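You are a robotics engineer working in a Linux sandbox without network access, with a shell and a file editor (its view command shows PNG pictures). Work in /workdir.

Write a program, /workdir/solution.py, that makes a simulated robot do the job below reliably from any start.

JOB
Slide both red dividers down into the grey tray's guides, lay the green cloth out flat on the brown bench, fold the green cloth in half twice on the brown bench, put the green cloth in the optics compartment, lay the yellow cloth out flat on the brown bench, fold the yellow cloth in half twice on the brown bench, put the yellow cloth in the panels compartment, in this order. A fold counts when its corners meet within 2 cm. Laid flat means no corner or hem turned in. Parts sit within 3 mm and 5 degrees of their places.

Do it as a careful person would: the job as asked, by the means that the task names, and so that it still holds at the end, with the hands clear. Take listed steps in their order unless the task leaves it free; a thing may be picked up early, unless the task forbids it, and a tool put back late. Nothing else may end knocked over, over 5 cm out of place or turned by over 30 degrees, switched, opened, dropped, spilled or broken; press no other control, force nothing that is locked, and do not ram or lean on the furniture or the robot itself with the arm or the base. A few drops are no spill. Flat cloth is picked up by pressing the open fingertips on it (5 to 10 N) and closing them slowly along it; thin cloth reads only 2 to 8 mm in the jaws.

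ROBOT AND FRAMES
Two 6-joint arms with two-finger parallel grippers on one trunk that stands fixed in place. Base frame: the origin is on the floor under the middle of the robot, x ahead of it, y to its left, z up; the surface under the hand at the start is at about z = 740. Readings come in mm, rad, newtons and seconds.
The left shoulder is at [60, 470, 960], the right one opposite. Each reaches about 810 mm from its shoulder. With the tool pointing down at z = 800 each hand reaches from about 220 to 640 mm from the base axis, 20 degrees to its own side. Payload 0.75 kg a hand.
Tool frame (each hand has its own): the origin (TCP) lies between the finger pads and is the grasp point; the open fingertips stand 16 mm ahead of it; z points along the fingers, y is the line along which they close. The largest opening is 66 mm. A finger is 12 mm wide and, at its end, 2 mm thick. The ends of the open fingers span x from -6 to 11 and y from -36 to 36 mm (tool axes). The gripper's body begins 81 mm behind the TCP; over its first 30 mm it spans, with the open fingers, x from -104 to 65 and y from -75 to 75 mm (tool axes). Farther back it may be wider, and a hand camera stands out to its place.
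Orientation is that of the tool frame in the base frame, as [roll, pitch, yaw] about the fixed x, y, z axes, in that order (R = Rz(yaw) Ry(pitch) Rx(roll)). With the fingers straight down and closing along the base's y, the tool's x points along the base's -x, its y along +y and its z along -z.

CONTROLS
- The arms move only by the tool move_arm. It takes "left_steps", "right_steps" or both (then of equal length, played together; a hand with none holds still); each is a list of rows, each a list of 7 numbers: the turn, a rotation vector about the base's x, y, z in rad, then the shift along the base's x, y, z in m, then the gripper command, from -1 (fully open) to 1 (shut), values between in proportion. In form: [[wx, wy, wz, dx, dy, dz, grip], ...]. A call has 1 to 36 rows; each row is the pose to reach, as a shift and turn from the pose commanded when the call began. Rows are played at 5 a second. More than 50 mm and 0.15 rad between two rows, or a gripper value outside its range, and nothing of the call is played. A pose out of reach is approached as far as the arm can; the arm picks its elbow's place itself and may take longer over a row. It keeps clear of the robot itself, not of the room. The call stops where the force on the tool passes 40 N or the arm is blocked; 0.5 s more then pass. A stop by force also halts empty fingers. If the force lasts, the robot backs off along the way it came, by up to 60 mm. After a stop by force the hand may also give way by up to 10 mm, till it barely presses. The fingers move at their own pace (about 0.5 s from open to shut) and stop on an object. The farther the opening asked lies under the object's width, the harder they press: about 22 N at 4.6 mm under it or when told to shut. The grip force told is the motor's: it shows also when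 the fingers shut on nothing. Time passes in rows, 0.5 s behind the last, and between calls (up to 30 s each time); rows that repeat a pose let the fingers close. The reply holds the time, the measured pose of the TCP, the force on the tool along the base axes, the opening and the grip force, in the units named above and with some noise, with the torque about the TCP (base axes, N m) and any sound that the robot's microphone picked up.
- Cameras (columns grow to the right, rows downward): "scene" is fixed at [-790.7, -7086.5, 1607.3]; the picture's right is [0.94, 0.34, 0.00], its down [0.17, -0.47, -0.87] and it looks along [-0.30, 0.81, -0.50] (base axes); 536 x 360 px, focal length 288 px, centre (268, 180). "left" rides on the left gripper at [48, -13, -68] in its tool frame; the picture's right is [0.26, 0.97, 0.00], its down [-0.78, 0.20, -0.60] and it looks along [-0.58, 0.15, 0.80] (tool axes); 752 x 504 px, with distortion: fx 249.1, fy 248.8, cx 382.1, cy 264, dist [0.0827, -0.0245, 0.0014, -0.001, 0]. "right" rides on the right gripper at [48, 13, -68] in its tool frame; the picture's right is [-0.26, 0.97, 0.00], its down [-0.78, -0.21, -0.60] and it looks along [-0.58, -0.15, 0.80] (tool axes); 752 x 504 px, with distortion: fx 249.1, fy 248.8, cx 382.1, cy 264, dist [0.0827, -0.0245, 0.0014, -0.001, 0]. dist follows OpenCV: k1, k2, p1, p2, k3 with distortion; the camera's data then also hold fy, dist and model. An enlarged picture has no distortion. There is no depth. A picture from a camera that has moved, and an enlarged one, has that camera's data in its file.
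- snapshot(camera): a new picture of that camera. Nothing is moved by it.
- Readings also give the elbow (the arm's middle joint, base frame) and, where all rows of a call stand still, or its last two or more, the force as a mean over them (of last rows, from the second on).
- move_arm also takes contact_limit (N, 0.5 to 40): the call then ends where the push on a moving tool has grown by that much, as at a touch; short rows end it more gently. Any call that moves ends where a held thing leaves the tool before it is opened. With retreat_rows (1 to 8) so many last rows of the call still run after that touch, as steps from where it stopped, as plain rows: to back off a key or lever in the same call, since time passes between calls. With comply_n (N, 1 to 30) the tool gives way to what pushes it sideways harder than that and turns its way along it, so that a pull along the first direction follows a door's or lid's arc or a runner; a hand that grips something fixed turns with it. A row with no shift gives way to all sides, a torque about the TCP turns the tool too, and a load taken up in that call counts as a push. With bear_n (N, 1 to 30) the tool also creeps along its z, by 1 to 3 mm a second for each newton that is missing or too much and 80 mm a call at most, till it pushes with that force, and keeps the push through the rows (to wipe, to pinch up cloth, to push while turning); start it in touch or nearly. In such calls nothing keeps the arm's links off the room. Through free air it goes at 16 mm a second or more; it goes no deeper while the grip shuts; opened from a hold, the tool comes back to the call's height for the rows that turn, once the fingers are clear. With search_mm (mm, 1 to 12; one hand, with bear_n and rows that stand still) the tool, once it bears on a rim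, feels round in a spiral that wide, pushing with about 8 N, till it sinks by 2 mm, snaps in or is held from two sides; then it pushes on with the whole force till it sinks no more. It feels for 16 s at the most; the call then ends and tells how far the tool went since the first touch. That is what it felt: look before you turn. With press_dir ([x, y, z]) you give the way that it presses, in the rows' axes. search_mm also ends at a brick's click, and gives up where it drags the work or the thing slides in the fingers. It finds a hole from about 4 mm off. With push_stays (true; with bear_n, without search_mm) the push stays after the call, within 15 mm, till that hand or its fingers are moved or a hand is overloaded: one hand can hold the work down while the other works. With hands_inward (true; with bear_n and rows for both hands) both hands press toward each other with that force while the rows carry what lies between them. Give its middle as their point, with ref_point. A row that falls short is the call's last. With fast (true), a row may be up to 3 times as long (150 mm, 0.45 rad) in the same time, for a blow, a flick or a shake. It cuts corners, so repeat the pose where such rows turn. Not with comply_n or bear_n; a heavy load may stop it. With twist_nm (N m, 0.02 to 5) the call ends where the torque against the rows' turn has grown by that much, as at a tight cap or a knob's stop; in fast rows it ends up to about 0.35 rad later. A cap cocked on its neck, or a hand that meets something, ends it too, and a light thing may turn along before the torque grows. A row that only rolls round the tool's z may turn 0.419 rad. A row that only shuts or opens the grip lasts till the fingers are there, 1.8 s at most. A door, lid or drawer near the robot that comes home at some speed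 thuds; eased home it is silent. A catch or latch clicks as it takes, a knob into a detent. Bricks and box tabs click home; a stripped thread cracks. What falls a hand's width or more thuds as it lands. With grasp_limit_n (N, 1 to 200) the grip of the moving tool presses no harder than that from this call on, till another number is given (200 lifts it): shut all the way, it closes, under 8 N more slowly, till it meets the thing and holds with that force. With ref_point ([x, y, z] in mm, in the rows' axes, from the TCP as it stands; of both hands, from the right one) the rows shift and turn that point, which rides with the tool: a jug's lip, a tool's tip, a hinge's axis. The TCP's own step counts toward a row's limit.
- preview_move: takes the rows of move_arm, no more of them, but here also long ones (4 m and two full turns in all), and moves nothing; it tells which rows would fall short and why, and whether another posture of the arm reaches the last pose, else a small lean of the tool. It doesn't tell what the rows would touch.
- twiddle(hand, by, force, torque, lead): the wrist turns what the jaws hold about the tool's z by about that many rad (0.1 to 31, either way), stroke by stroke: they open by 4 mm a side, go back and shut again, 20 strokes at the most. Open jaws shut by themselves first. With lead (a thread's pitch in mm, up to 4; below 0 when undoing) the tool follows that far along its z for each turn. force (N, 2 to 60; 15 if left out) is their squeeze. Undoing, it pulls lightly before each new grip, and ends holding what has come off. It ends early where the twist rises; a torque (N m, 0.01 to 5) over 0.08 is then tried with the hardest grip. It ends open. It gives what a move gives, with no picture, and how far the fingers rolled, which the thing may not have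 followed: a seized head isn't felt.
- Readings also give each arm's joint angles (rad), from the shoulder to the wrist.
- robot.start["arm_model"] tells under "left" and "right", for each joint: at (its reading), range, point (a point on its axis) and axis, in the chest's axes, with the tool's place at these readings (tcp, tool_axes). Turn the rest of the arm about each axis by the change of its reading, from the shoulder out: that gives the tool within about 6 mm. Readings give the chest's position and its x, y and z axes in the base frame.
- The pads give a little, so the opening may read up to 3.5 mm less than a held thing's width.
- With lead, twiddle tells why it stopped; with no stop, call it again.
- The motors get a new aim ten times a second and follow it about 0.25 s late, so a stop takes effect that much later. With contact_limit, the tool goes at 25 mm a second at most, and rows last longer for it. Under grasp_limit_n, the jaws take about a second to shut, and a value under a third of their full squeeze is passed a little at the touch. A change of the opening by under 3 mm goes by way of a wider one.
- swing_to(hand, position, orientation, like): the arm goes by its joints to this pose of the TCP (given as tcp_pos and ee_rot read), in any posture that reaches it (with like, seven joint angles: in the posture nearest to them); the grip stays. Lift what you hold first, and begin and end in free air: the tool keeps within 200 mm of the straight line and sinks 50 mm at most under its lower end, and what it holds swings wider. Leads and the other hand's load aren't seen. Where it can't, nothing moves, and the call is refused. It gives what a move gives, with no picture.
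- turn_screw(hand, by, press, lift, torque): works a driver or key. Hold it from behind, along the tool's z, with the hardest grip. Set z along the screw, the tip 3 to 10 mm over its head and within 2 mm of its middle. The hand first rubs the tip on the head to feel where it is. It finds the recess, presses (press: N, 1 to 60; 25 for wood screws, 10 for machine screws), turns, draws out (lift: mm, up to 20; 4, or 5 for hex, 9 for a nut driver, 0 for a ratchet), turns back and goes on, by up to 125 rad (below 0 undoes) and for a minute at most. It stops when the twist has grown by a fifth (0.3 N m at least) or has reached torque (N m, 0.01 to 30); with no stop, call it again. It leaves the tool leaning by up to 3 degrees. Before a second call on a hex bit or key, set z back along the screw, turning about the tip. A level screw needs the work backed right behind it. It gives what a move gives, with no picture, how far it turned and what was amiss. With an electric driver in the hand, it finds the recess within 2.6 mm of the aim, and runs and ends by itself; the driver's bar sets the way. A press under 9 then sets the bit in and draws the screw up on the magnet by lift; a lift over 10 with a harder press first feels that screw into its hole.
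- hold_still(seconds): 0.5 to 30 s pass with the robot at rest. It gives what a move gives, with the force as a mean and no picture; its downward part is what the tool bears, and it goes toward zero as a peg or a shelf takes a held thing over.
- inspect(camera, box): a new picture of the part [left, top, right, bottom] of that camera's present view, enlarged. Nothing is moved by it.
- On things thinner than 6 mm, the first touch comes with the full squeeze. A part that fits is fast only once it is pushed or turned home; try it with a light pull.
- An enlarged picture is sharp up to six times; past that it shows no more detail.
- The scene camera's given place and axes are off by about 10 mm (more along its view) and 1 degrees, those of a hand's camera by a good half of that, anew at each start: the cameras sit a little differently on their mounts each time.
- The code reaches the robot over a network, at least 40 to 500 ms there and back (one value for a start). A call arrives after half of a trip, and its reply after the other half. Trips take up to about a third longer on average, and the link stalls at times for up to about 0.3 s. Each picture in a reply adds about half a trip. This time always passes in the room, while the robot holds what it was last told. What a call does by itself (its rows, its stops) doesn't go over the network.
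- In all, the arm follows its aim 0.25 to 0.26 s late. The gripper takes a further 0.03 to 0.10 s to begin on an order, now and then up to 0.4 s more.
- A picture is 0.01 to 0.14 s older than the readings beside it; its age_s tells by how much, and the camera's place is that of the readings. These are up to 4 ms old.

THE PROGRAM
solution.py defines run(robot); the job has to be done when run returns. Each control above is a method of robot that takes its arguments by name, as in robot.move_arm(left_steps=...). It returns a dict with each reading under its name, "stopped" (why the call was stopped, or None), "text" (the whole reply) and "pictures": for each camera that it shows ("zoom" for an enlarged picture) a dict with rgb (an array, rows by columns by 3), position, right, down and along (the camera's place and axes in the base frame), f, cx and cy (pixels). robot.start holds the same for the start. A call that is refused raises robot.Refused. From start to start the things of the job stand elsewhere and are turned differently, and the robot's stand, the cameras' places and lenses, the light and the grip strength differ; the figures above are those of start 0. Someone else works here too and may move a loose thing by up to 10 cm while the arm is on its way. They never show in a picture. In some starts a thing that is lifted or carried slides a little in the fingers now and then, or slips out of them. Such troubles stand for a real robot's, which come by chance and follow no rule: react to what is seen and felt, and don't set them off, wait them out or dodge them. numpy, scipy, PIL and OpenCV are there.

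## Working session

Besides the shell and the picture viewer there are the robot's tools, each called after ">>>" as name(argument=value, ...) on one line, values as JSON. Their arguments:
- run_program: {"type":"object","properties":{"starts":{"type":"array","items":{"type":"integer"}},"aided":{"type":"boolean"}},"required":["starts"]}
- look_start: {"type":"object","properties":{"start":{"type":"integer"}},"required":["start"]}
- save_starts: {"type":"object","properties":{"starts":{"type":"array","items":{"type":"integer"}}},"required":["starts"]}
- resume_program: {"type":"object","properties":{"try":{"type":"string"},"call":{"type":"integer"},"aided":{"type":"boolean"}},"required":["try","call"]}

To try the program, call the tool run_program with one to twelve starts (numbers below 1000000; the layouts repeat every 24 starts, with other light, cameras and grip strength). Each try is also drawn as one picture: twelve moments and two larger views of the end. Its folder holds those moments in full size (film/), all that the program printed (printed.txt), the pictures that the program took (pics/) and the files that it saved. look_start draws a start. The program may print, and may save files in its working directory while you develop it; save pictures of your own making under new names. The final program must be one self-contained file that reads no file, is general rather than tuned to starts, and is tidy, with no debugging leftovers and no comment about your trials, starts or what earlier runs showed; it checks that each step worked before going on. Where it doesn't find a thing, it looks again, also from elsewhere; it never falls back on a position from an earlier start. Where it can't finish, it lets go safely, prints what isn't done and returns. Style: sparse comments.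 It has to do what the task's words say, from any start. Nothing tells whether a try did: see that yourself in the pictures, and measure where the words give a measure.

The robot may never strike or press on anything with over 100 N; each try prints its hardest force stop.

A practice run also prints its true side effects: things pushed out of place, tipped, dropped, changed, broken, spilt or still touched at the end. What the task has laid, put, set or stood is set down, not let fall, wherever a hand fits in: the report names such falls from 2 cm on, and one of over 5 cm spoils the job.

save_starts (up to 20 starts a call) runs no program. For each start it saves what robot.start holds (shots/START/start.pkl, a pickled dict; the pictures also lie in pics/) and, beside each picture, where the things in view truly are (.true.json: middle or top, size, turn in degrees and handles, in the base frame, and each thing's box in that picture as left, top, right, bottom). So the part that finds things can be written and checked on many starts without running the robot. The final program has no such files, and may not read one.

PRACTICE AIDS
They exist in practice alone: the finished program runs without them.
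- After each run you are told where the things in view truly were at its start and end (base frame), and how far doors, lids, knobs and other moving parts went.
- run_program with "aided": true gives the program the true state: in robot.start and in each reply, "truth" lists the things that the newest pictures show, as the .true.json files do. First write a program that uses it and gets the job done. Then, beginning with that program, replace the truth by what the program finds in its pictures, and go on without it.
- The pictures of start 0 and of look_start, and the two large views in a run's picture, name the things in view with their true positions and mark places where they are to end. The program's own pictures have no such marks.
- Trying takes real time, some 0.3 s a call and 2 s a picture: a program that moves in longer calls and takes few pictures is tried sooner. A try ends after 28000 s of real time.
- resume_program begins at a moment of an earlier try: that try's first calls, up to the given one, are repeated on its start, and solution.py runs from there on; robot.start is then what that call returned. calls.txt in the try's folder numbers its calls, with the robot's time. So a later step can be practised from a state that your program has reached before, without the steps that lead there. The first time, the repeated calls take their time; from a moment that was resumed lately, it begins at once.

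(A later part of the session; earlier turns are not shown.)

```bash
cd /workdir && cat src/p7_sheet.py src/p8_hands.py
```

```text
CLOTH_SIDE = 258.0


class Tip:
    """A point that stands out of a silhouette."""

    def __init__(self, index, xy, outward, angle):
        self.index, self.xy, self.outward, self.angle = index, xy, outward, angle
        # Where a fold crosses a hem the outline is blunt; a corner is square or sharper.
        self.cornerness = np.clip((2.2 - angle) / 0.55, 0.05, 1)


class Sheet:
    """A cloth's silhouette on the bench, with its outline anticlockwise at every mm."""

    def __init__(self, views, colour, centre, reach=380.0, cell=1.5, height=2.0):
        self.views, self.colour, self.plan = views, colour, Plan(centre, reach, cell)
        cloth, bare = np.zeros((2,) + self.plan.xy.shape[:2], bool)
        for view in views:
            masks, laid = view.masks(), self.plan.lookup(view, height)
            cloth |= laid(masks[colour])
            bare |= laid(masks["wood"] & ~masks[colour])
        parts = blobs(opened(cloth & ~bare, 1), 300 / cell ** 2)
        if not parts:
            raise Failure(f"the {colour} cloth isn't in sight")
        self.mask = parts[0]
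        self.outline = evenly_spaced(self.plan.world(max(contours(self.mask, cv2.RETR_EXTERNAL), key=len)[::-1]))
        self.sure = sample(grown(bare, 5 / cell), self.plan.cells(self.outline))
        self.points = self.plan.xy[self.mask]
        self.centre, self.area = self.points.mean(0), len(self.points) * cell ** 2

    def tips(self):
        """The outline's convex points, the sharpest first."""
        loop, tips = self.outline, []
        chords = [(np.roll(loop, span, 0) - loop, np.roll(loop, -span, 0) - loop) for span in (14, 28)]
        angles = np.mean([(heading(back) - heading(on)) % (2 * np.pi) for back, on in chords], 0)
        for i in np.argsort(angles):
            if angles[i] > 2.5 and len(tips) > 1:
                break
            if all(abs(wrap(i - tip.index, len(loop))) > 35 for tip in tips):
                tips.append(Tip(i, loop[i], -unit(unit(chords[1][0][i]) + unit(chords[1][1][i])), angles[i]))
        return tips

    def waviness(self, a, b):
        """How far the outline strays from the straight line, from one tip on to another."""
        part = np.roll(self.outline, -a.index, 0)[:(b.index - a.index) % len(self.outline)]
        return np.abs((part - a.xy) @ across(unit(b.xy - a.xy))).max()

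    def shift_seen(self, view, xy, radius=40.0):
        """How far a close view shows the outline round this point shifted, and how well it fits then."""
        masks = view.masks()
        pixels = np.vstack([np.zeros((0, 2))] + contours(masks[self.colour]))
        keep = sample(grown(masks["wood"] & ~masks[self.colour], 4) & ~view.fingers(5), pixels) & view.shows(pixels, 3)
        points = view.on_plane(pixels[keep], 1.5)[:, :2]
        points = points[norm(points - xy) < radius]
        if len(points) < 20:
            return np.zeros(2), np.inf
        normals, shift = across(unit(np.roll(self.outline, 3, 0) - np.roll(self.outline, -3, 0))), np.zeros(2)
        for scale in (8, 4, 2, 1.5):
            nearest = norm((points - shift)[:, None] - self.outline).argmin(1)
            shift = robust_fit(lambda x: ((points - x - self.outline[nearest]) * normals[nearest]).sum(1), shift, [4, 4],
                               scale, weight=20 / len(points), steps=2)
        return shift, np.median(norm(points - shift - self.outline[nearest]))


def evenly_spaced(loop):
    loop = gaussian_filter1d(loop, 1.0, axis=0, mode="wrap")
    loop = np.vstack([loop, loop[:1]])
    way = np.r_[0, np.cumsum(norm(np.diff(loop, axis=0)))]
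    at = np.arange(0, way[-1])
    return np.stack([np.interp(at, way, loop[:, 0]), np.interp(at, way, loop[:, 1])], 1)


def quadrangle(outline):
    """The corners of the four lines that follow an outline best: far left, near left, near right, far right."""
    centre, yaw, half = rectangle(outline)
    if abs(yaw) > np.pi / 4:
        yaw, half = wrap(yaw, np.pi / 2), half[::-1]
    lines = []
    for k in range(4):
        normal = direction(yaw + k * np.pi / 2)
        along, out = (outline - centre) @ across(normal), (outline - centre) @ normal
        keep = (np.abs(along) < 0.85 * half[1 - k % 2]) & (out > 0.6 * half[k % 2])
        x = vec(half[k % 2], 0)
        for scale in (10, 4, 2):
            x = robust_fit(lambda y: out[keep] - y[0] - y[1] * along[keep], x, [50, 0.3], scale, prior=x)
        lines.append(np.r_[normal - x[1] * across(normal), x[0]])
    return np.array([centre + np.linalg.solve([a[:2], b[:2]], [a[2], b[2]]) for a, b in zip(lines, lines[1:] + lines[:1])])


def side_lengths(corners):
    return norm(np.roll(corners, -1, 0) - corners)


def hang_length(view, colour, top):
    """How far a cloth hangs below the point that holds it."""
    parts = blobs(view.masks()[colour], 60)
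    if not parts:
        raise Failure(f"the {colour} cloth isn't in sight")
    rays, facing = view.rays(np.vstack(contours(parts[0]))) @ view.R.T, unit((top - view.p) * [1, 1, 0])
    points = view.p + rays * ((top - view.p) @ facing / np.maximum(rays @ facing, 1e-3))[:, None]
    return top[2] - points[:, 2].min()
PINCH_PUSH = 7.0


class Hands:
    """The ways of taking, carrying and laying down cloth."""

    def __init__(self, cell):
        self.cell = cell

    def pinch_poses(self, arm, xy, facing, stiffness):
        """Costs and poses with the jaws level, closing across the heading facing where that is in reach."""
        tip, options = raised(xy), []
        for yaw in facing + np.arange(24) * np.pi / 12:
            for lean in (0, 0.15, -0.15, 0.3, -0.3, 0.45, -0.45, 0.6, -0.6):
                cost = stiffness * abs(wrap(yaw - facing, np.pi)) + 1.5 * abs(lean) + 0.15 * abs(wrap(yaw - arm.bearing(tip)))
                R = tool_rotation(yaw, lean * direction(yaw))
                if cost < 2.5 and min(arm.ease(tip, R), arm.ease(tip + 45 * UP, R)) > 0.25 \
                        and self.clear_of_tray(tip, R):
                    options.append((cost, tip, R))
        return sorted(options, key=lambda option: option[0])

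    def clear_of_tray(self, tip, R):
        fingers = tip + np.array([[x, y, z] for y in (-28, 28) for x, z in ((0, 0), (-20, -50), (20, -50))]) @ R.T
        return self.cell.scene.tray.clearance(fingers).min() > 6

    def plan_pinch(self, spots, stiffness=1.0):
        """The cost of the best poses for {arm: (xy, facing)} that keep the hands apart, and these; or None."""
        left, right = (self.pinch_poses(arm, *spots[arm], stiffness)[:40] if arm in spots
                       else [(0, *self.cell.rest_pose(arm))] for arm in self.cell.arms)
        for a, b in sorted(((a, b) for a in left for b in right), key=lambda pair: pair[0][0] + pair[1][0]):
            if hands_gap(a[1:], b[1:]) > 25:
                poses = {self.cell.left: a[1:], self.cell.right: b[1:]}
                return a[0] + b[0], {arm: poses[arm] for arm in spots}
        return None

    def hover(self, poses, opening):
        goals = {arm: self.cell.rest_pose(arm) for arm in self.cell.arms}
        goals.update({arm: (tip + 40 * UP, R, opening) for arm, (tip, R) in poses.items()})
        self.cell.go(goals, height=90, rest=1)

    def pinch(self, poses, opening, push=PINCH_PUSH):
        """Presses the open fingertips down, closes them along the bench and lifts a little."""
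        cell = self.cell
        over = {arm: (tip + 12 * UP, R, opening) for arm, (tip, R) in poses.items()}
        cell.move({arm: [pose] for arm, pose in over.items()}, step=14, rest=1)
        cell.settle(over, within=1.3, tries=2)
        trace("over", [(arm.tip - poses[arm][0]).round(1).tolist() for arm in poses])  #dbg
        for _ in range(3):
            cell.move({arm: [(tip + (1.5 + 5 * norm(R[:2, 2])) * UP, R)] for arm, (tip, R) in poses.items()}, step=5, rest=2, push=push)
            trace("pressed", [((arm.tip - poses[arm][0]).round(1).tolist(), arm.force.tolist(), np.degrees(arm.pose[1][2, 1] - poses[arm][1][2, 1]).round(1)) for arm in poses])  #dbg
            if cell.set_opening({arm: 0 for arm in poses}, rows=int(opening // 7) + 1):
                break
        trace("closed", [((arm.tip - poses[arm][0]).round(1).tolist(), arm.force.tolist(), np.degrees(arm.pose[1][2, 1] - poses[arm][1][2, 1]).round(1), arm.width) for arm in poses])  #dbg
        cell.move({arm: [(tip + 16 * UP, R)] for arm, (tip, R) in poses.items()}, step=7)
        trace("pinch", [(arm.name, arm.width, arm.tip - poses[arm][0], np.degrees(yaw_and_lean(poses[arm][1])[0]).round(), norm(yaw_and_lean(poses[arm][1])[1]).round(2)) for arm in poses])  #dbg
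        self.check_hold(poses)

    @staticmethod
    def check_hold(arms):
        for arm in arms:
            if not 0.7 < arm.width < 14:
                raise Failure(f"the {arm.name} hand doesn't hold the cloth")

    @staticmethod
    def held_pose(arm, tip, yaw, lean=(0.0, 0.0)):
        R = arm.reaching(tip, yaw, max_lean=0.95, lean=lean)
        if R is None:
            raise Failure(f"the cloth is out of the {arm.name} hand's reach")
        return tip, R

    def release(self, arms, opening=30, away=(0.0, 0.0)):
        """Opens the fingers and draws them out along themselves, then up."""
        self.cell.set_opening({arm: opening for arm in arms}, rows=3)
        paths = {}
        for arm in arms:
            tip, R = arm.pose
            out = tip - 25 * R[:, 2] + np.r_[away, 0]
            paths[arm] = [(out, R), self.held_pose(arm, out + 45 * UP, *yaw_and_lean(R))]
        self.cell.move(paths, step=15)

    def pair_poses(self, middle, span, yaws, turn=0.0, lean=(0.0, 0.0)):
        """Both hands this far apart, the left one at left when turn is 0, their fingers leaning inward."""
        way = across(direction(turn))
        return {arm: self.held_pose(arm, middle + np.r_[way, 0] * arm.side * span / 2, yaws[arm],
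                                    np.array(lean) - way * arm.side * np.interp(span, [140, 230], [0.45, 0.15]))
                for arm in self.cell.arms}

    def move_pair(self, steps, **options):
        self.cell.move({arm: [poses[arm] for poses in steps] for arm in self.cell.arms}, **options)

    def lift_pair(self, middle):
        """Carries what both hands hold to hang across the robot's front; gives the hands' yaws there."""
        left, right = arms = self.cell.arms
        start, span = (left.tip + right.tip) / 2, norm(left.tip - right.tip)
        turn = wrap(heading(left.tip - right.tip) - np.pi / 2)
        now = {arm: arm.bearing(arm.tip) + wrap(yaw_and_lean(arm.pose[1])[0] - arm.bearing(arm.tip)) for arm in arms}
        rise = {arm: self.held_pose(arm, raised(arm.tip, 70), *yaw_and_lean(arm.pose[1])) for arm in arms}
        for kept in (1, 0.6, 0.3, 0):
            yaws = {arm: arm.side * np.clip(arm.side * kept * (now[arm] - turn), -2.9, 1.7) for arm in arms}
            with suppress(Failure):
                steps = [self.pair_poses(start + (middle - start) * vec(share, share, high), span,
                                         {arm: now[arm] + share * (yaws[arm] - now[arm]) for arm in arms}, turn * (1 - share))
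                         for share, high in ((0.15, 0.6), (0.45, 0.9), (0.75, 1), (1, 1))]
                self.move_pair([rise] + steps, step=26)
                trace("lifted", kept, np.degrees([turn, *yaws.values()]), span, left.width, right.width)  #dbg
                return yaws
        raise Failure("the hands can't lift the cloth together")

    def stretch(self):
        """Draws the hands apart step by step till the cloth holds them back; gives their distance."""
        left, right = arms = self.cell.arms
        way, span = unit(left.tip - right.tip), norm(left.tip - right.tip)
        spans = [span]  #dbg
        for _ in range(14):
            self.cell.move({arm: [(arm.tip + arm.side * 9 * way, arm.pose[1])] for arm in arms}, step=5)
            before, span = span, norm(left.tip - right.tip)
            spans.append(span)  #dbg
            if span - before < 9 or span > 1.45 * CLOTH_SIDE or min(left.width, right.width) < 0.7:
                break
        self.cell.move({arm: [(arm.tip - arm.side * (18 - span + before) / 2 * way, arm.pose[1])] for arm in arms})
        trace("stretch", np.array(spans).round(), norm(left.tip - right.tip), left.width, right.width)  #dbg
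        return norm(left.tip - right.tip)
```

```bash
cd /workdir && cat src/p9_cloth.py dev/dbg.py dev/x6.py dev/x5.py dev/build.py dev/res.sh dev/cl.sh
```

```text
class ClothWork:
    """Spreads, folds and stows one cloth."""

    def __init__(self, cell, colour, views):
        self.cell, self.colour, self.hands = cell, colour, Hands(cell)
        bench, tray = cell.scene.bench, cell.scene.tray
        self.edge = bench.corners()[:, 0].min()
        # The middle of the flat cloth.
        self.place = vec(max(self.edge + 25, 280) + CLOTH_SIDE / 2,
                         max(tray.corners()[:, 1].max() + 45 + CLOTH_SIDE / 2, 20))
        self.where = Sheet(views, colour, bench.centre, reach=(400, 650), cell=4, height=10).centre
        self.random = np.random.default_rng(0)
        self.hem = dict(inside=14, aside=10, opening=22, slant=0, height=5, lean=0.0, turn=0.0)

    def look(self, reach=230):
        """The cloth as both cameras see it from above."""
        cell = self.cell
        for _ in range(3):
            target = raised(self.where)
            cell.go({arm: (*cell.viewpoint(arm, target), MAX_OPENING) for arm in cell.arms}, rest=1)
            around = raised(self.where + reach * direction(np.arange(8) * np.pi / 4))
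            sheet = Sheet([cell.snap(arm, around if reach < 400 else None) for arm in cell.arms], self.colour, self.where)
            inside = norm(sheet.outline - self.where).max() < reach + 10
            self.where = sheet.centre
            if inside or sheet.sure.mean() > 0.97:
                break
            reach = 400
        trace_sheet(self, sheet)  #dbg
        return sheet

    def take(self, poses, opening):
        self.hands.hover(poses, opening)
        self.hands.pinch(poses, opening)

    def tip_spot(self, tip):
        return tip.xy - 15 * tip.outward, heading(tip.outward)

    def hem_spot(self, corner, along, inward):
        """Where to pinch a corner by the hem that runs along from it."""
        hem = self.hem
        return (corner + hem["aside"] * along + hem["inside"] * inward,
                heading(np.cos(hem["slant"]) * along + np.sin(hem["slant"]) * inward))

    def on_bench(self, xy):
        return self.cell.scene.bench.clearance(xy) < -22 and xy[0] > 262

    def choose_pair(self, sheet, doubt):
        """Poses at the two tips most likely to be the ends of one hem, the opening, and if that hem is straight."""
        tips, options = [tip for tip in sheet.tips() if sheet.sure[tip.index]][:7], []
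        for a in tips:
            for b in tips:
                length = norm(b.xy - a.xy)
                if length < 125:
                    continue
                along, straight = unit(b.xy - a.xy), sheet.waviness(a, b) < 14 and abs(length - CLOTH_SIDE) < 22
                spots = [self.tip_spot(a), self.tip_spot(b)]
                worth = 0.4 + 0.6 * length / CLOTH_SIDE
                clean = straight and min(a.angle, b.angle) > 1.25
                if straight:
                    worth = 4 - (sheet.waviness(a, b) + abs(length - CLOTH_SIDE)) / 20 - 2 * np.abs(vec(a.angle, b.angle) - 1.65).max()
                    if clean:
                        spots = [self.hem_spot(a.xy, along, across(along)), self.hem_spot(b.xy, -along, across(along))]
                elif length > 1.1 * CLOTH_SIDE:
                    # Off the diagonal, the other two corners come to hang apart.
                    i = (b.index + self.random.choice([-60, 60])) % len(sheet.outline)
                    hem = unit(sheet.outline[(i + 10) % len(sheet.outline)] - sheet.outline[i - 10])
                    spots[1], worth = (sheet.outline[i] + 12 * across(hem), heading(hem)), 0.45
                worth *= a.cornerness * b.cornerness * np.exp(doubt * self.random.normal())
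                if all(self.on_bench(xy) for xy, _ in spots):
                    options.append((worth, spots, clean, length))
        for worth, spots, clean, length in sorted(options, key=lambda option: -option[0])[:6]:
            plans = [self.hands.plan_pinch(dict(zip(self.cell.arms, order)), 3 if clean else 1)
                     for order in (spots, spots[::-1]) if unit(order[0][0] - order[1][0])[1] > -0.35]
            if any(plans):
                trace("pair", worth, length, clean, np.array([xy for xy, _ in spots]).round().tolist())  #dbg
                return min(filter(None, plans), key=lambda plan: plan[0])[1], self.hem["opening"] if clean else 36, clean
        return None

    def lay(self, poses, opening, clean):
        """Lifts the cloth with both hands and lays it down toward the robot."""
        cell, hands = self.cell, self.hands
        self.take(poses, opening)
        trace_cloth(self, "pinched")  #dbg
        near = self.place - [CLOTH_SIDE / 2 - 10, 0]
        yaws = hands.lift_pair(raised(near + [CLOTH_SIDE + 15, 0], CLOTH_SIDE + 15))
        hands.check_hold(poses)
        span = norm(cell.left.tip - cell.right.tip)
        if not clean or span < CLOTH_SIDE - 2 * self.hem["aside"] - 8:
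            span = hands.stretch()
        near[1] = max(near[1], cell.scene.tray.corners()[:, 1].max() + 45 + span / 2)
        way = [(CLOTH_SIDE + 15, CLOTH_SIDE + 15, 0), (CLOTH_SIDE, CLOTH_SIDE - 25, 0), (130, 110, 0.3), (45, 32, 1), (15, 12, 1), (0, self.hem["height"], 1)]
        hands.move_pair([hands.pair_poses(raised(near + [back, 0], height), span,
                                          {arm: yaws[arm] + share * arm.side * self.hem["turn"] * clean for arm in yaws},
                                          lean=(share * self.hem["lean"], 0)) for back, height, share in way], step=18, rest=1)
        trace_cloth(self, "laid")  #dbg
        hands.release(cell.arms)
        self.where = self.place

    def lift_by_tip(self, sheet, arm):
        """Takes a tip with one hand and lifts the cloth clear of the bench."""
        for tip in sorted(sheet.tips(), key=lambda tip: -tip.cornerness * norm(tip.xy - sheet.centre) * self.random.uniform(1, 1.3)):
            plan = self.on_bench(self.tip_spot(tip)[0]) and self.hands.plan_pinch({arm: self.tip_spot(tip)})
            if plan:
                break
        else:
            raise Failure(f"the {self.colour} cloth is out of reach")
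        self.take(plan[1], 38)
        inward = arm.shoulder[:2] + direction(arm.bearing(arm.tip)) * np.clip(norm((arm.tip - arm.shoulder)[:2]), 330, 560)
        self.cell.move({arm: [self.hands.held_pose(arm, raised(arm.tip, 170), *yaw_and_lean(arm.pose[1])),
                              self.hands.held_pose(arm, raised(inward, 365), arm.bearing(arm.tip))]}, step=30)
        self.hands.check_hold([arm])

    def hang_over(self, arm, xy):
        """Brings the hanging cloth over this place; gives its length."""
        cell, other = self.cell, self.cell.other(arm)
        top = raised(xy, 365)
        cell.move({arm: [self.hands.held_pose(arm, top, arm.bearing(top))],
                   other: [(*cell.viewpoint(other, raised(xy, 110), height=300, back=350), MAX_OPENING)]}, step=30, rest=3)
        length = np.clip(hang_length(cell.snap(other), self.colour, arm.tip), 170, 360)
        trace("hang", length)  #dbg
        return length

    def draw_out(self, sheet):
        """Lifts the cloth with one hand and lays it out in a line that both hands reach."""
        arm = self.cell.left if sheet.centre[1] > -60 else self.cell.right
        self.lift_by_tip(sheet, arm)
        way = vec(0, arm.side)
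        start = vec(self.place[0] - 10, self.place[1] - 90 if arm is self.cell.left else 120)
        length = self.hang_over(arm, start)
        path = [(0, min(length + 15, 365)), (25, length - 20), (0.6 * length, 0.42 * length), (length, 30), (length + 25, 6)]
        self.cell.move({arm: [self.hands.held_pose(arm, raised(start + way * far, height), arm.bearing(start))
                              for far, height in path]}, step=22, rest=1)
        self.hands.release([arm])
        self.where = start + way * (length / 2 + 25)

    def make_room(self, other_cloth):
        """Moves this cloth out of the way of the work on the other one."""
        cell, arm = self.cell, self.cell.left
        zones = [Box(raised(self.place), np.eye(3), [160, 175, 1]), Box(raised(self.place + [-10, 130]), np.eye(3), [70, 200, 1])]
        sheet = self.look()
        if min(zone.clearance(sheet.outline).min() for zone in zones) > 15:
            return
        grid = Plan(cell.scene.bench.centre, (350, 600), 15).xy.reshape(-1, 2)
        grid = grid[np.abs(norm(grid - arm.shoulder[:2]) - 500) < 140]
        room = np.min([zone.clearance(grid) for zone in zones] + [norm(grid - other_cloth) - 90, -cell.scene.bench.clearance(grid)], 0)
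        goal = grid[np.argmax(np.minimum(room, 150) - 0.05 * norm(grid - self.place))]
        trace("park", goal, room.max())  #dbg
        self.lift_by_tip(sheet, arm)
        cell.move({arm: [self.hands.held_pose(arm, raised(goal, height), arm.bearing(goal)) for height in (365, 365, 365, 200, 25)]}, step=22, rest=1)
        self.hands.release([arm])
        self.where = goal

    def flatness(self, sheet):
        corners = quadrangle(sheet.outline)
        gaps = norm(sheet.outline[:, None] - corners).min(0)
        return corners, side_lengths(corners), gaps

    def spread(self, least=0.93):
        for attempt in range(14):
            sheet = self.look()
            corners, sides, gaps = self.flatness(sheet)
            if sheet.area > least * CLOTH_SIDE ** 2:
                return sheet
            try:
                choice = self.choose_pair(sheet, 0.08 * attempt) if attempt % 6 else None
                if choice:
                    self.lay(*choice)
                else:
                    self.draw_out(sheet)
            except Failure as failure:
                trace("FAIL", failure)  #dbg
                self.put_down()
        raise Failure(f"the {self.colour} cloth doesn't lie flat")

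    def put_down(self):
        """Lowers whatever the hands hold to the bench, and lets go."""
        cell = self.cell
        holding = [arm for arm in cell.arms if arm.opening == 0 and arm.width > 0.7]
        if holding:
            self.where = np.mean([arm.tip[:2] for arm in holding], 0)
            with suppress(Failure):
                cell.move({arm: [self.hands.held_pose(arm, raised(arm.tip, 12), *yaw_and_lean(arm.pose[1]))] for arm in holding}, step=22)
        cell.let_go()

    def fold(self, spots, middle, way):
        """Takes the cloth at {arm: spot} and turns it over the line through middle, toward way."""
        cell, hands, hem = self.cell, self.hands, self.hem
        plan = hands.plan_pinch(spots, 3)
        if not plan:
            raise Failure(f"the {self.colour} cloth's hem is out of reach")
        poses = plan[1]
        self.take(poses, hem["opening"])
        trace_cloth(self, "fold pinched")  #dbg
        paths = {}
        for arm, (tip, R) in poses.items():
            half = (middle - tip[:2]) @ way
            yaw, lean = yaw_and_lean(R)
            arc = [(0.25, 0.24 * half), (0.6, 0.55 * half), (1, 0.8 * half), (1.4, 0.55 * half), (1.75, 0.24 * half), (2, hem["height"])]
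            paths[arm] = [hands.held_pose(arm, raised(tip[:2] + way * far * half, height), yaw + far / 2 * arm.side * hem["turn"] * (len(spots) - 1),
                                          lean - way * hem["lean"] * far / 2) for far, height in arc]
        cell.move(paths, step=14, rest=1)
        trace_cloth(self, "fold laid")  #dbg
        hands.check_hold(poses)
        hands.release(list(poses))

    def first_fold(self, corners):
        far_left, near_left, near_right, far_right = corners
        way, along = unit(near_left + near_right - far_left - far_right), unit(far_right - far_left)
        self.fold({self.cell.left: self.hem_spot(far_left, along, way), self.cell.right: self.hem_spot(far_right, -along, way)},
                  corners.mean(0), way)
        self.where = corners.mean(0) + way * CLOTH_SIDE / 4

    def second_fold(self, corners, share):
        far_left, near_left, near_right, far_right = corners
        way = unit(near_right + far_right - near_left - far_left)
        spot = near_left + share * (far_left - near_left) + self.hem["inside"] * way
        self.fold({self.cell.left: (spot, heading(far_left - near_left))}, corners.mean(0), way)
        self.where = corners.mean(0) + way * CLOTH_SIDE / 4

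    def stow(self, corners, goal, mode):
        cell, hands, arm = self.cell, self.hands, self.cell.right
        middle = corners.mean(0)
        if mode == "corner":
            way = unit(corners[2] - middle)
            spot, facing, length = corners[2] - 30 * way, heading(way), 150
        elif mode == "right":
            way = unit(corners[2] + corners[3] - 2 * middle)
            spot, facing, length = (corners[2] + corners[3]) / 2 - 20 * way, heading(across(way)), 110
        else:
            way = unit(corners[1] + corners[2] - 2 * middle)
            spot, facing, length = (corners[1] + corners[2]) / 2 - 20 * way, heading(across(way)), 110
        plan = hands.plan_pinch({arm: (spot, facing)}, 3)
        self.take(plan[1], 44)
        trace_cloth(self, "stow pinched")  #dbg
        yaw = yaw_and_lean(arm.pose[1])[0]
        end = goal + spot - middle
        path = [(spot - way * 0.3 * length, 0.6 * length), (spot - way * 0.8 * length, length + 15), (spot - way * 0.8 * length, length + 70),
                (end - way * (length + 5), length + 70), (end - way * (length + 5), length + 70), (end - way * (length + 5), length + 12)]
        cell.move({arm: [hands.held_pose(arm, raised(xy, height), yaw) for xy, height in path]}, step=18, rest=1)
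        trace_cloth(self, "stow hanging")  #dbg
        hands.check_hold([arm])
        path = [(end - way * 0.85 * length, 0.85 * length), (end - way * 0.4 * length, 0.42 * length), (end - way * 12, 25), (end, 14)]
        cell.move({arm: [hands.held_pose(arm, raised(xy, height), yaw) for xy, height in path]}, step=12, rest=1)
        trace_cloth(self, "stow laid")  #dbg
        hands.release([arm], 24)
import pickle as _pk, time as _tm, os as _os
np.set_printoptions(precision=2, suppress=True, linewidth=200)
_LOG = {"t": 0.0, "n": 0, "t0": _tm.time(), "pics": 0, "out": None, "truth": None}
def trace(*a):
    if _LOG["out"] is None: _LOG["out"] = open(_os.environ.get("TRACE", "out.txt"), "a")
    print(f"[{_LOG['t']:.0f}s c{_LOG['n']} r{_tm.time()-_LOG['t0']:.0f}]", *[round(float(x), 2) if isinstance(x, (float, np.floating)) else x for x in a], file=_LOG["out"], flush=True)
def _rec(*a):
    with open("rec.pkl", "ab") as f: _pk.dump(a, f)
def trace_call(steps, options):
    _rec("call", steps, options)
def trace_reply(m, reply):
    _LOG["t"] = reply["time_s"]; _LOG["n"] += 1
    _rec("reply", {k: v for k, v in reply.items() if k != "pictures"})
    if reply["stopped"]: trace("STOP", reply["stopped"][:110])
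    for line in reply["text"].splitlines():
        if "sound" in line or "heard" in line or "short" in line or "reach" in line: trace("TEXT", line[:200])
def trace_view(view, reply, tag):
    _LOG["n"] += 1; _LOG["pics"] += 1; _LOG["truth"] = reply.get("truth")
    view.id = _LOG["n"]
    _rec("view", _LOG["n"], tag, view.arm.name, dict(K=view.K, dist=view.dist, told=view.told, p=view.p, R=view.R, q=view.arm.q, width=view.width, mount=view.arm.mount), reply.get("truth"))
def truth(name):
    return [t for t in _LOG["truth"] or [] if t["name"] == name]
def trace_image(name, im):
    cv2.imwrite(f"d_{_LOG['n']:04d}_{name}.png", im)
def trace_box(view, *boxes):
    im = view.rgb[..., ::-1].copy()
    for box, col in zip(boxes[::-1], [(0, 255, 0), (255, 200, 0)]):
        c = box.corners()
        for i, j in box.outline(view.p):
            px = view.project(np.linspace(c[i], c[j], 20)); cv2.polylines(im, [np.rint(px * 16).astype(np.int32)], False, col, 1, cv2.LINE_AA, 4)
    cv2.imwrite(f"d_{_LOG['n']:04d}_box.jpg", im)
def true_cloth(colour):
    t = truth(colour + ' cloth')
    return (np.array(t[0]['own_corners']) + _LOG.get('off', 0), t[0]['lies_open'], t[0]['top_z']) if t else None
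def trace_truth(tag, colour):
    t = true_cloth(colour)
    trace(tag, *([(t[0] - [0, 0, 740]).round().astype(int).tolist(), t[1], t[2] - 740] if t else ['no truth']))
def trace_cloth(work, tag):
    if not _LOG.get('aided'): return
    c = work.cell
    arms = [a for a in c.arms if a.opening == 0] or c.arms
    c.snap(arms[0])
    trace_truth(tag + ' ' + ' '.join(f"{a.name[0]}{(a.tip - [0, 0, 740]).round().astype(int).tolist()}w{a.width}" for a in arms), work.colour)
def trace_sheet(work, sh):
    ims = []
    for v in sh.views:
        px = v.project(raised(sh.plan.xy, 2)).astype(np.float32)
        ims.append(cv2.remap(v.rgb[..., ::-1], px[..., 0], px[..., 1], cv2.INTER_LINEAR))
    im = np.max(ims, 0).copy()
    cv2.polylines(im, [np.rint(sh.plan.cells(sh.outline)).astype(np.int32)], True, (255, 255, 255), 1)
    for t in sh.tips()[:7]: cv2.circle(im, tuple(int(x) for x in sh.plan.cells(t.xy)), int(2 + 4 * t.cornerness), (0, 0, 255), 1)
    t = true_cloth(work.colour)
    if t:
        for p in t[0]: cv2.drawMarker(im, tuple(int(x) for x in sh.plan.cells(p)), (255, 0, 0), cv2.MARKER_CROSS, 7, 1)
    cx, cy = np.clip(sh.plan.cells(sh.centre).astype(int), 150, im.shape[0] - 150)
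    cv2.imwrite(f"d_{_LOG['n']:04d}_sheet.jpg", np.rot90(im[cy - 150:cy + 150, cx - 150:cx + 150][::-1], 1))
    try:
        q = quadrangle(sh.outline)
        trace(f"look {work.colour} area {sh.area / 258 ** 2:.3f} sure {sh.sure.mean():.2f} sides", side_lengths(q).round(), 'gaps', norm(sh.outline[:, None] - q).min(0).round(1), q.round().astype(int).tolist())
    except Exception as e: trace('look', sh.area, repr(e))
    trace_truth('   truth', work.colour)
def trace_start(robot, c):
    b = [t for t in robot.start.get('truth', []) if t['name'] == 'brown bench']
    _LOG['aided'] = 'truth' in robot.start
    if b: _LOG['off'] = np.r_[c.scene.bench.centre[:2] - b[0]['top'][:2], 0]
    _pk.dump(({a.name: (a.errors, a.mount, a.told_mount) for a in c.arms}, [(b.centre, b.R, b.half) for b in (c.scene.bench, c.scene.tray)], _LOG.get('off')), open('state.pkl', 'wb'))
class _Proxy:
    def __init__(s, robot, start): s.r, s.start = robot, start
    def __getattr__(s, k): return getattr(s.r, k)
def resumed(robot, base):
    st = int(base.split('start')[-1])
    c = Cell(_Proxy(robot, _pk.load(open(f'/workdir/shots/{st}/start.pkl', 'rb'))))
    arms, boxes, _LOG['off'] = _pk.load(open(f'/workdir/runs/{base}/state.pkl', 'rb'))
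    _LOG['aided'] = True
    for a in c.arms:
        a.errors, a.mount, a.told_mount = arms[a.name]; a.read(robot.start); a.aimed = a.fine_q
        a.opening = 0 if a.width < 14 else a.width
    c.scene = Scene.__new__(Scene); c.scene.bench, c.scene.tray = [Box(*b) for b in boxes]
    _pk.dump((arms, boxes, _LOG['off']), open('state.pkl', 'wb'))
    return c
def next_job():
    L = open('/workdir/dev/queue.txt').read().splitlines()
    open('/workdir/dev/queue.txt', 'w').write('\n'.join(L[1:]))
    return L[0]
def result(*a):
    print(_os.path.basename(_os.getcwd()), *a, file=open('/workdir/dev/results.txt', 'a'), flush=True)
def ordered(c,colour,arm=None):
    c.snap(arm or c.left); t=true_cloth(colour)
    if t is None: c.snap(c.right); t=true_cloth(colour)
    return t
def I(a): return np.rint(a).astype(int).tolist()
def run(robot):
    job=next_job(); P=dict(base='018_start0',inside=22,aside=12,slant=0,opening=28,push=7,height=8,lean=0,lean0=0,turn=0,over=0,ro=30,away=0,peak=0.8,tilt=0); P.update(eval('dict('+job+')'))
    c=resumed(robot,P['base']); h=Hands(c)
    sh=Sheet([c.snap(a) for a in c.arms],'green',vec(430,20)); q=quadrangle(sh.outline)
    t=true_cloth('green')[0]; m=q.mean(0); order=np.argsort(heading(t[:,:2]-m)%(2*np.pi)); t=t[order]
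    way,along=unit(q[1]+q[2]-q[0]-q[3]),unit(q[3]-q[0])
    def spot(cn,al): return cn+P['aside']*al+P['inside']*way, heading(np.cos(P['slant'])*al+np.sin(P['slant'])*way)
    spots={c.left:spot(q[0],along),c.right:spot(q[3],-along)}
    poses=h.plan_pinch(spots,3)[1]
    for a in c.arms:
        yaw,lean=yaw_and_lean(poses[a][1])
        if P['lean0']: lean=P['lean0']*direction(spots[a][1])
        poses[a]=poses[a][0],tool_rotation(yaw,lean+P['tilt']*way)
    h.hover(poses,P['opening'])
    for a in c.arms:
        s,fit=sh.shift_seen(c.snap(a),poses[a][0][:2]); trace('shift',s,fit); poses[a]=poses[a][0]+np.r_[s,0],poses[a][1]
    try: h.pinch(poses,P['opening'],P['push'])
    except Failure: c.snap(c.left); result(job,'MISS',[a.width for a in c.arms],c.stopped); return
    t1=ordered(c,'green')[0][order]
    paths={}
    for arm,(tip,R) in poses.items():
        half=(m[:2]-tip[:2])@way+P['over']/2; yaw,lean=yaw_and_lean(R); k=P['peak']/0.8
        lean1=lean-way*P['lean']
        if P.get('mirror'): d=direction(spots[arm][1]); lean1=P['mirror']*(d-2*(d@way)*way)
        arc=[(0.25,0.24*half),(0.6,0.55*half*k),(1,0.8*half*k),(1.4,0.55*half*k),(1.75,0.24*half),(2,P['height'])]
        paths[arm]=[h.held_pose(arm,raised(tip[:2]+way*far*half,hh),yaw+far/2*arm.side*P['turn'],lean+(lean1-lean)*far/2) for far,hh in arc]
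    c.move(paths,step=14,rest=1)
    t2=ordered(c,'green')[0][order]; ends=np.array([a.tip for a in c.arms]); w=[a.width for a in c.arms]
    if P.get('sweep'):
        c.move({a:[(a.tip+np.r_[way,0]*P['sweep'],a.pose[1],P['ro'])] for a in c.arms},step=8)
    h.release(c.arms,P['ro'],way*P['away'])
    tgt=raised(m[:2]+way*65); c.go({c.left:(*c.viewpoint(c.left,tgt,300,200),66),c.right:(*c.rest_pose(c.right),66)},rest=1)
    v=c.snap(c.left,raised(tgt[:2]+170*direction(np.arange(8)*np.pi/4))); tt=true_cloth('green'); t3=tt[0][order]
    cv2.imwrite('last.jpg',v.rgb[...,::-1])
    result(job,'| w',w,'pinch shift near',I(t1[1:3,:2]-t[1:3,:2]),'held-hand',I(t2[[0,3]]-ends),'near shift',I(t3[1:3,:2]-t[1:3,:2]),'top-hand',I(t3[[0,3]]-raised(ends)),'top-low',I(t3[[0,3]]-t3[1:3]),tt[1],tt[2]-740)
VARIANTS={'A':dict(inside=11,aside=11,opening=36,slant=0.785,turn=0),
          'B':dict(inside=8,aside=8,opening=26,slant=0.785,turn=0),
          'C':dict(inside=14,aside=10,opening=22,slant=0,turn=0),
          'D':dict(inside=6,aside=10,opening=28,slant=0,turn=0),
          'E':dict(inside=6,aside=6,opening=28,slant=-0.785,turn=0)}
def run(robot):
    st=int(_os.getcwd().split('start')[-1])
    c=Cell(robot); views=c.survey(); trace_start(robot,c)
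    views=[views[i] for i in (0,1,8,9,14,15,16,17)]
    DividerWork(c,views).run()
    c.let_go()
    g,y=ClothWork(c,'green',views),ClothWork(c,'yellow',views)
    y.make_room(g.where)
    sheet=g.spread(0.85)
    names=list(VARIANTS); names=names[st%5:]+names[:st%5]
    for k,n in enumerate(names):
        g.hem.update(VARIANTS[n],height=[4,12][(k+st)%2],lean=[0,0.4][(k//2+st)%2]); trace('VARIANT',n,g.hem)
        try:
            q=quadrangle(sheet.outline); along=unit(q[3]-q[0]); way=across(along)*-1
            plan=g.hands.plan_pinch({c.left:g.hem_spot(q[0],along,way),c.right:g.hem_spot(q[3],-along,way)},3)
            g.lay(plan[1],g.hem['opening'],True)
        except Failure as f: trace('FAIL',f); g.put_down()
        g.hem.update(VARIANTS['A'])
        sheet=g.look()
        if sheet.area<0.8*258**2: sheet=g.spread(0.85)
    n='ACDBAD'[st%6]; g.hem.update(VARIANTS[n],height=7,lean=0.3); trace('FOLD',n)
    g.first_fold(quadrangle(sheet.outline)); sheet=g.look(190)
    g.hem.update([dict(inside=16,opening=28),dict(inside=10,opening=40)][st%2],height=10,lean=0); trace('FOLD2',g.hem)
    g.second_fold(quadrangle(sheet.outline),[0.5,0.35,0.42][st%3]); sheet=g.look(150)
    t=c.scene.tray; goal=min([t.centre[:2]+s*112*t.R[:2,0] for s in (1,-1)],key=lambda p:p[0]*(1 if st%2 else -1))
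    g.stow(quadrangle(sheet.outline),goal,['corner','right','near'][st%3])
    c.look_into_tray(); trace_truth('END','green'); c.let_go()
import sys,glob,re
def build(final=False,extra=None,upto=None):
    parts=sorted(glob.glob('/workdir/src/p*.py'))
    txt=[open(p).read().rstrip()+'\n' for p in parts]
    if final:
        s='\n\n'.join(txt)
        return ''.join(l for l in s.splitlines(True) if not l.rstrip().endswith('#dbg'))
    s='\n\n'.join(txt)+'\n\n'+open('/workdir/dev/dbg.py').read()
    for e in extra or []: s+='\n\n'+open(e).read()
    if extra: s+='\n\n_run=run\ndef run(robot):\n    import traceback\n    try: _run(robot)\n    except Exception as e: trace("CRASH",traceback.format_exc()); print("CRASH",repr(e)[:100])\n'
    return s
if __name__=='__main__':
    a=sys.argv[1:]
    s=build('--final' in a,[x for x in a if not x.startswith('--')])
    compile(s,'solution.py','exec'); open('/workdir/solution.py','w').write(s); print('built',len(s.splitlines()),'lines')
#!/bin/bash
cd /workdir; tail -n $1 dev/results.txt; R=$(tail -n $1 dev/results.txt | cut -d' ' -f1)
if [ -n "$2" ]; then for r in $R; do grep -E "$2" runs/$r/out.txt | sed -e 's/np.float64(\([^)]*\))/\1/g' -e 's/array(//g' -e 's/^\[[^]]*\]//' ; done; fi
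F=""; for r in $R; do F="$F $(ls runs/$r/pics/*.png | tail -n 3)"; done; python3 dev/mont.py ${3:-3} ${4:-500} $F
#!/bin/bash
# cloth part of a run's log
awk '/look (green|yellow)/{f=1} f' /workdir/runs/$1/out.txt | sed -e 's/np.float64(\([^)]*\))/\1/g' -e 's/array(//g' -e 's/ r[0-9]*\]/]/' -e 's/, /,/g' -e 's/  */ /g' | cut -c1-${2:-210}
```

```bash
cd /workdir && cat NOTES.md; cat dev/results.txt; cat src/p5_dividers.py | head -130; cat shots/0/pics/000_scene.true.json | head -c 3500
```

```text
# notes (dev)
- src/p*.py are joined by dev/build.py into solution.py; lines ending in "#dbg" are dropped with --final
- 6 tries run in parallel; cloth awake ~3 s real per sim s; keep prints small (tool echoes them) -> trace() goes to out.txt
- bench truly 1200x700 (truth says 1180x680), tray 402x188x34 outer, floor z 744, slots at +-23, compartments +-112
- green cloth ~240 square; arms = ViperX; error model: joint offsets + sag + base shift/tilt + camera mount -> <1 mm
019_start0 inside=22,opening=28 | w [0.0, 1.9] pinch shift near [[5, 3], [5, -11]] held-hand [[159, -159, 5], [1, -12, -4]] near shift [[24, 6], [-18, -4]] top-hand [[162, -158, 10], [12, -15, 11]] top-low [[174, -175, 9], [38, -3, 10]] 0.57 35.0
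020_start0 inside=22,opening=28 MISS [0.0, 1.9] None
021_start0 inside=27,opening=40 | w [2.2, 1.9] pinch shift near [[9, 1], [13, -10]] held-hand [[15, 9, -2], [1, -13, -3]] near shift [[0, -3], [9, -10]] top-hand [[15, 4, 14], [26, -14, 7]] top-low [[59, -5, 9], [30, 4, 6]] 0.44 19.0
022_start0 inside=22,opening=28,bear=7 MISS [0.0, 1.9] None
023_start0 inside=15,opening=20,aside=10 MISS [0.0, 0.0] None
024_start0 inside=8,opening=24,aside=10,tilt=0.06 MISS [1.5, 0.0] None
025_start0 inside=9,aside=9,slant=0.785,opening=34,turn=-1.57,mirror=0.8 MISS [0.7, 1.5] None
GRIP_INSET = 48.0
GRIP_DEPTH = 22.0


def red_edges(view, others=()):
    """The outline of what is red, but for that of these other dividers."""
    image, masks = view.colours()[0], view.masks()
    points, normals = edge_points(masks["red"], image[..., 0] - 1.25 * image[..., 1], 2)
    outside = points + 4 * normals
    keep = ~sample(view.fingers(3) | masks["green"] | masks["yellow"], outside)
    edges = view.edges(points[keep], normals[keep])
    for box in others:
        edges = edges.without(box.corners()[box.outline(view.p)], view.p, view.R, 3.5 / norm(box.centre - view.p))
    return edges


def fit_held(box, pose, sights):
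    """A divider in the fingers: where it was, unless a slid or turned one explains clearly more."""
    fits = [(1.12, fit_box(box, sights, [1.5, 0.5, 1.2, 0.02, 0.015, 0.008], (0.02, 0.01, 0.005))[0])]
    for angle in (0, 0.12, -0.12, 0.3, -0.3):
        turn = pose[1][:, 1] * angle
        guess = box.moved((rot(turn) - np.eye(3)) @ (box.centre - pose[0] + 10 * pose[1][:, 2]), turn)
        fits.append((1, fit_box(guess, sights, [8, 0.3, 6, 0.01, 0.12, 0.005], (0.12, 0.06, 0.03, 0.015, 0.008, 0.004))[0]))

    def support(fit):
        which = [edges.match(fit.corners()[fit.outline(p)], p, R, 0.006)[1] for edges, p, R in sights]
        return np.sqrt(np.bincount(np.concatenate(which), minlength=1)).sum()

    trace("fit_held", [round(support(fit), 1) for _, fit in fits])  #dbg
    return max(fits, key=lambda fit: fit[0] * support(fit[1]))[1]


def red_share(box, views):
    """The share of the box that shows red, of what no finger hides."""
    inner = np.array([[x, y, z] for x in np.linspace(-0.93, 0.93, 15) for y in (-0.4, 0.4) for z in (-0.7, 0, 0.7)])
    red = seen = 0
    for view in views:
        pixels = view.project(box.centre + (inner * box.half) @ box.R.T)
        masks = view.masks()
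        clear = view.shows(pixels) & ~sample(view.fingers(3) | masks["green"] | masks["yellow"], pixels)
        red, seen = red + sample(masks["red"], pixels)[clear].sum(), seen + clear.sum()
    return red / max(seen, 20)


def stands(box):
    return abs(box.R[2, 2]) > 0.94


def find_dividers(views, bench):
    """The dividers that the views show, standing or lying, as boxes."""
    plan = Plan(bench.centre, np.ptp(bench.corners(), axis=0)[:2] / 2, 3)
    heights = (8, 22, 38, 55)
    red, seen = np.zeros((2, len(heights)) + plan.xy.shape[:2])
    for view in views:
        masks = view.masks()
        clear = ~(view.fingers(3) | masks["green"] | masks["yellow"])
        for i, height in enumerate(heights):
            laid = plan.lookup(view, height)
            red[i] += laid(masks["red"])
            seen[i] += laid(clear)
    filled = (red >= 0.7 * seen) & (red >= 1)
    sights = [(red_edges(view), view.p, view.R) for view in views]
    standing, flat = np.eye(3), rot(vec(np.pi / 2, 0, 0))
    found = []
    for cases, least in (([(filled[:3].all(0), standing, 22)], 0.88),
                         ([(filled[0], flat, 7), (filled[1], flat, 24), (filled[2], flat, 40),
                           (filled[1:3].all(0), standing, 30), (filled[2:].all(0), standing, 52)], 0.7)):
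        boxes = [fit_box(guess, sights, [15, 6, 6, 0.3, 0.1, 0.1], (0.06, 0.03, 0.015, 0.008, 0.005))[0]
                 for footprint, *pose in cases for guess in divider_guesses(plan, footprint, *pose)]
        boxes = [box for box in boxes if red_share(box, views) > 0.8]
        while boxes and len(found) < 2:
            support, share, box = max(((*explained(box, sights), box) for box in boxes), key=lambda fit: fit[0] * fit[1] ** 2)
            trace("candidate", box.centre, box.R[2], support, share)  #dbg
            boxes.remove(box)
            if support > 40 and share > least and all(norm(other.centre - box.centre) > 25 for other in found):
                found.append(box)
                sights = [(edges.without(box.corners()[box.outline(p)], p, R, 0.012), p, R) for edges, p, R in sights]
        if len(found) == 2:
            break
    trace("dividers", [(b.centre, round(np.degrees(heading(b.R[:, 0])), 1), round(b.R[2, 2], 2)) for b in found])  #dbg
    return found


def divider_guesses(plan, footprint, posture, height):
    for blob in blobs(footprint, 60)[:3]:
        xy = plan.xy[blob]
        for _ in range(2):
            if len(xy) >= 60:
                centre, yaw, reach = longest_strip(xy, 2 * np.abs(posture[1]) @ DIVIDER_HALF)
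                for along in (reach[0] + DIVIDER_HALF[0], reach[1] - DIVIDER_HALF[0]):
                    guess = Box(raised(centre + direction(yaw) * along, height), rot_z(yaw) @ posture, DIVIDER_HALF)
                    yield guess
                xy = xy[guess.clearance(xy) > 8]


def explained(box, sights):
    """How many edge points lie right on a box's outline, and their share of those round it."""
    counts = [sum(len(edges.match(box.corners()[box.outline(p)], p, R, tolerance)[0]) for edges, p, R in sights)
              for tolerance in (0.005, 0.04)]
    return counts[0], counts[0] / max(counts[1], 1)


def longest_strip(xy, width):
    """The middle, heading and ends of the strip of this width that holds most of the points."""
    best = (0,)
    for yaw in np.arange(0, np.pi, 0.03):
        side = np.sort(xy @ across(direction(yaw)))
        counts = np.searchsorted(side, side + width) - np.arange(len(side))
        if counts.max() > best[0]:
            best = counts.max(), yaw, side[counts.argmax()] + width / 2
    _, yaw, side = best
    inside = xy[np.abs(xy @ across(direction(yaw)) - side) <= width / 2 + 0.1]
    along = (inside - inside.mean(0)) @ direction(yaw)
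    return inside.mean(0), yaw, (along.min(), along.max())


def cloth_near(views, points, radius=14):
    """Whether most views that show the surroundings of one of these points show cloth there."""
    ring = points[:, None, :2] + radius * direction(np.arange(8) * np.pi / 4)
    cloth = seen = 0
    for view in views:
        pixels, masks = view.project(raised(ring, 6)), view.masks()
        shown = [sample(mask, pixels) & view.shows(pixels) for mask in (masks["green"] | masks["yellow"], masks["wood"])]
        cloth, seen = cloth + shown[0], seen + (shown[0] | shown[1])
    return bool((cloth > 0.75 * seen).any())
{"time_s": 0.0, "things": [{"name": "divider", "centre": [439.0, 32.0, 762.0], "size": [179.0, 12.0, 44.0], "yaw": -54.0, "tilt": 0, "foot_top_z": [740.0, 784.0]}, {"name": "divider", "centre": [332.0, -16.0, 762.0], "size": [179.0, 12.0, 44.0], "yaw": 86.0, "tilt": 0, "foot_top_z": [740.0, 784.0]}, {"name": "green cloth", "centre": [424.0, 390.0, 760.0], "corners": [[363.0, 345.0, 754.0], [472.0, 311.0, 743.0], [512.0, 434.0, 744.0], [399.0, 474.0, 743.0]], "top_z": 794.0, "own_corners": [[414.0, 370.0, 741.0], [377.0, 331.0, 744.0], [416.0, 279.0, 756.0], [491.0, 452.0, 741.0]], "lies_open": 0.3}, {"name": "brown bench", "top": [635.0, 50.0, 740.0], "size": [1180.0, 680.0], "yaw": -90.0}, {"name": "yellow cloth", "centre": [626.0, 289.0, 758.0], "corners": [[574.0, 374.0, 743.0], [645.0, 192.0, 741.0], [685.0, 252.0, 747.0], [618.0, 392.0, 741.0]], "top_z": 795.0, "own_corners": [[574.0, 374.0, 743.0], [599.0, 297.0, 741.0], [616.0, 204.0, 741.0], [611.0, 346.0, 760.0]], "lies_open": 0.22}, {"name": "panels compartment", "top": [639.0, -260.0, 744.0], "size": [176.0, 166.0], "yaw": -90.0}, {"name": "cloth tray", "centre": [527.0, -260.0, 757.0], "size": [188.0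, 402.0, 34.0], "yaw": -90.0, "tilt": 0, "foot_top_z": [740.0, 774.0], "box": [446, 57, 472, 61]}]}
```

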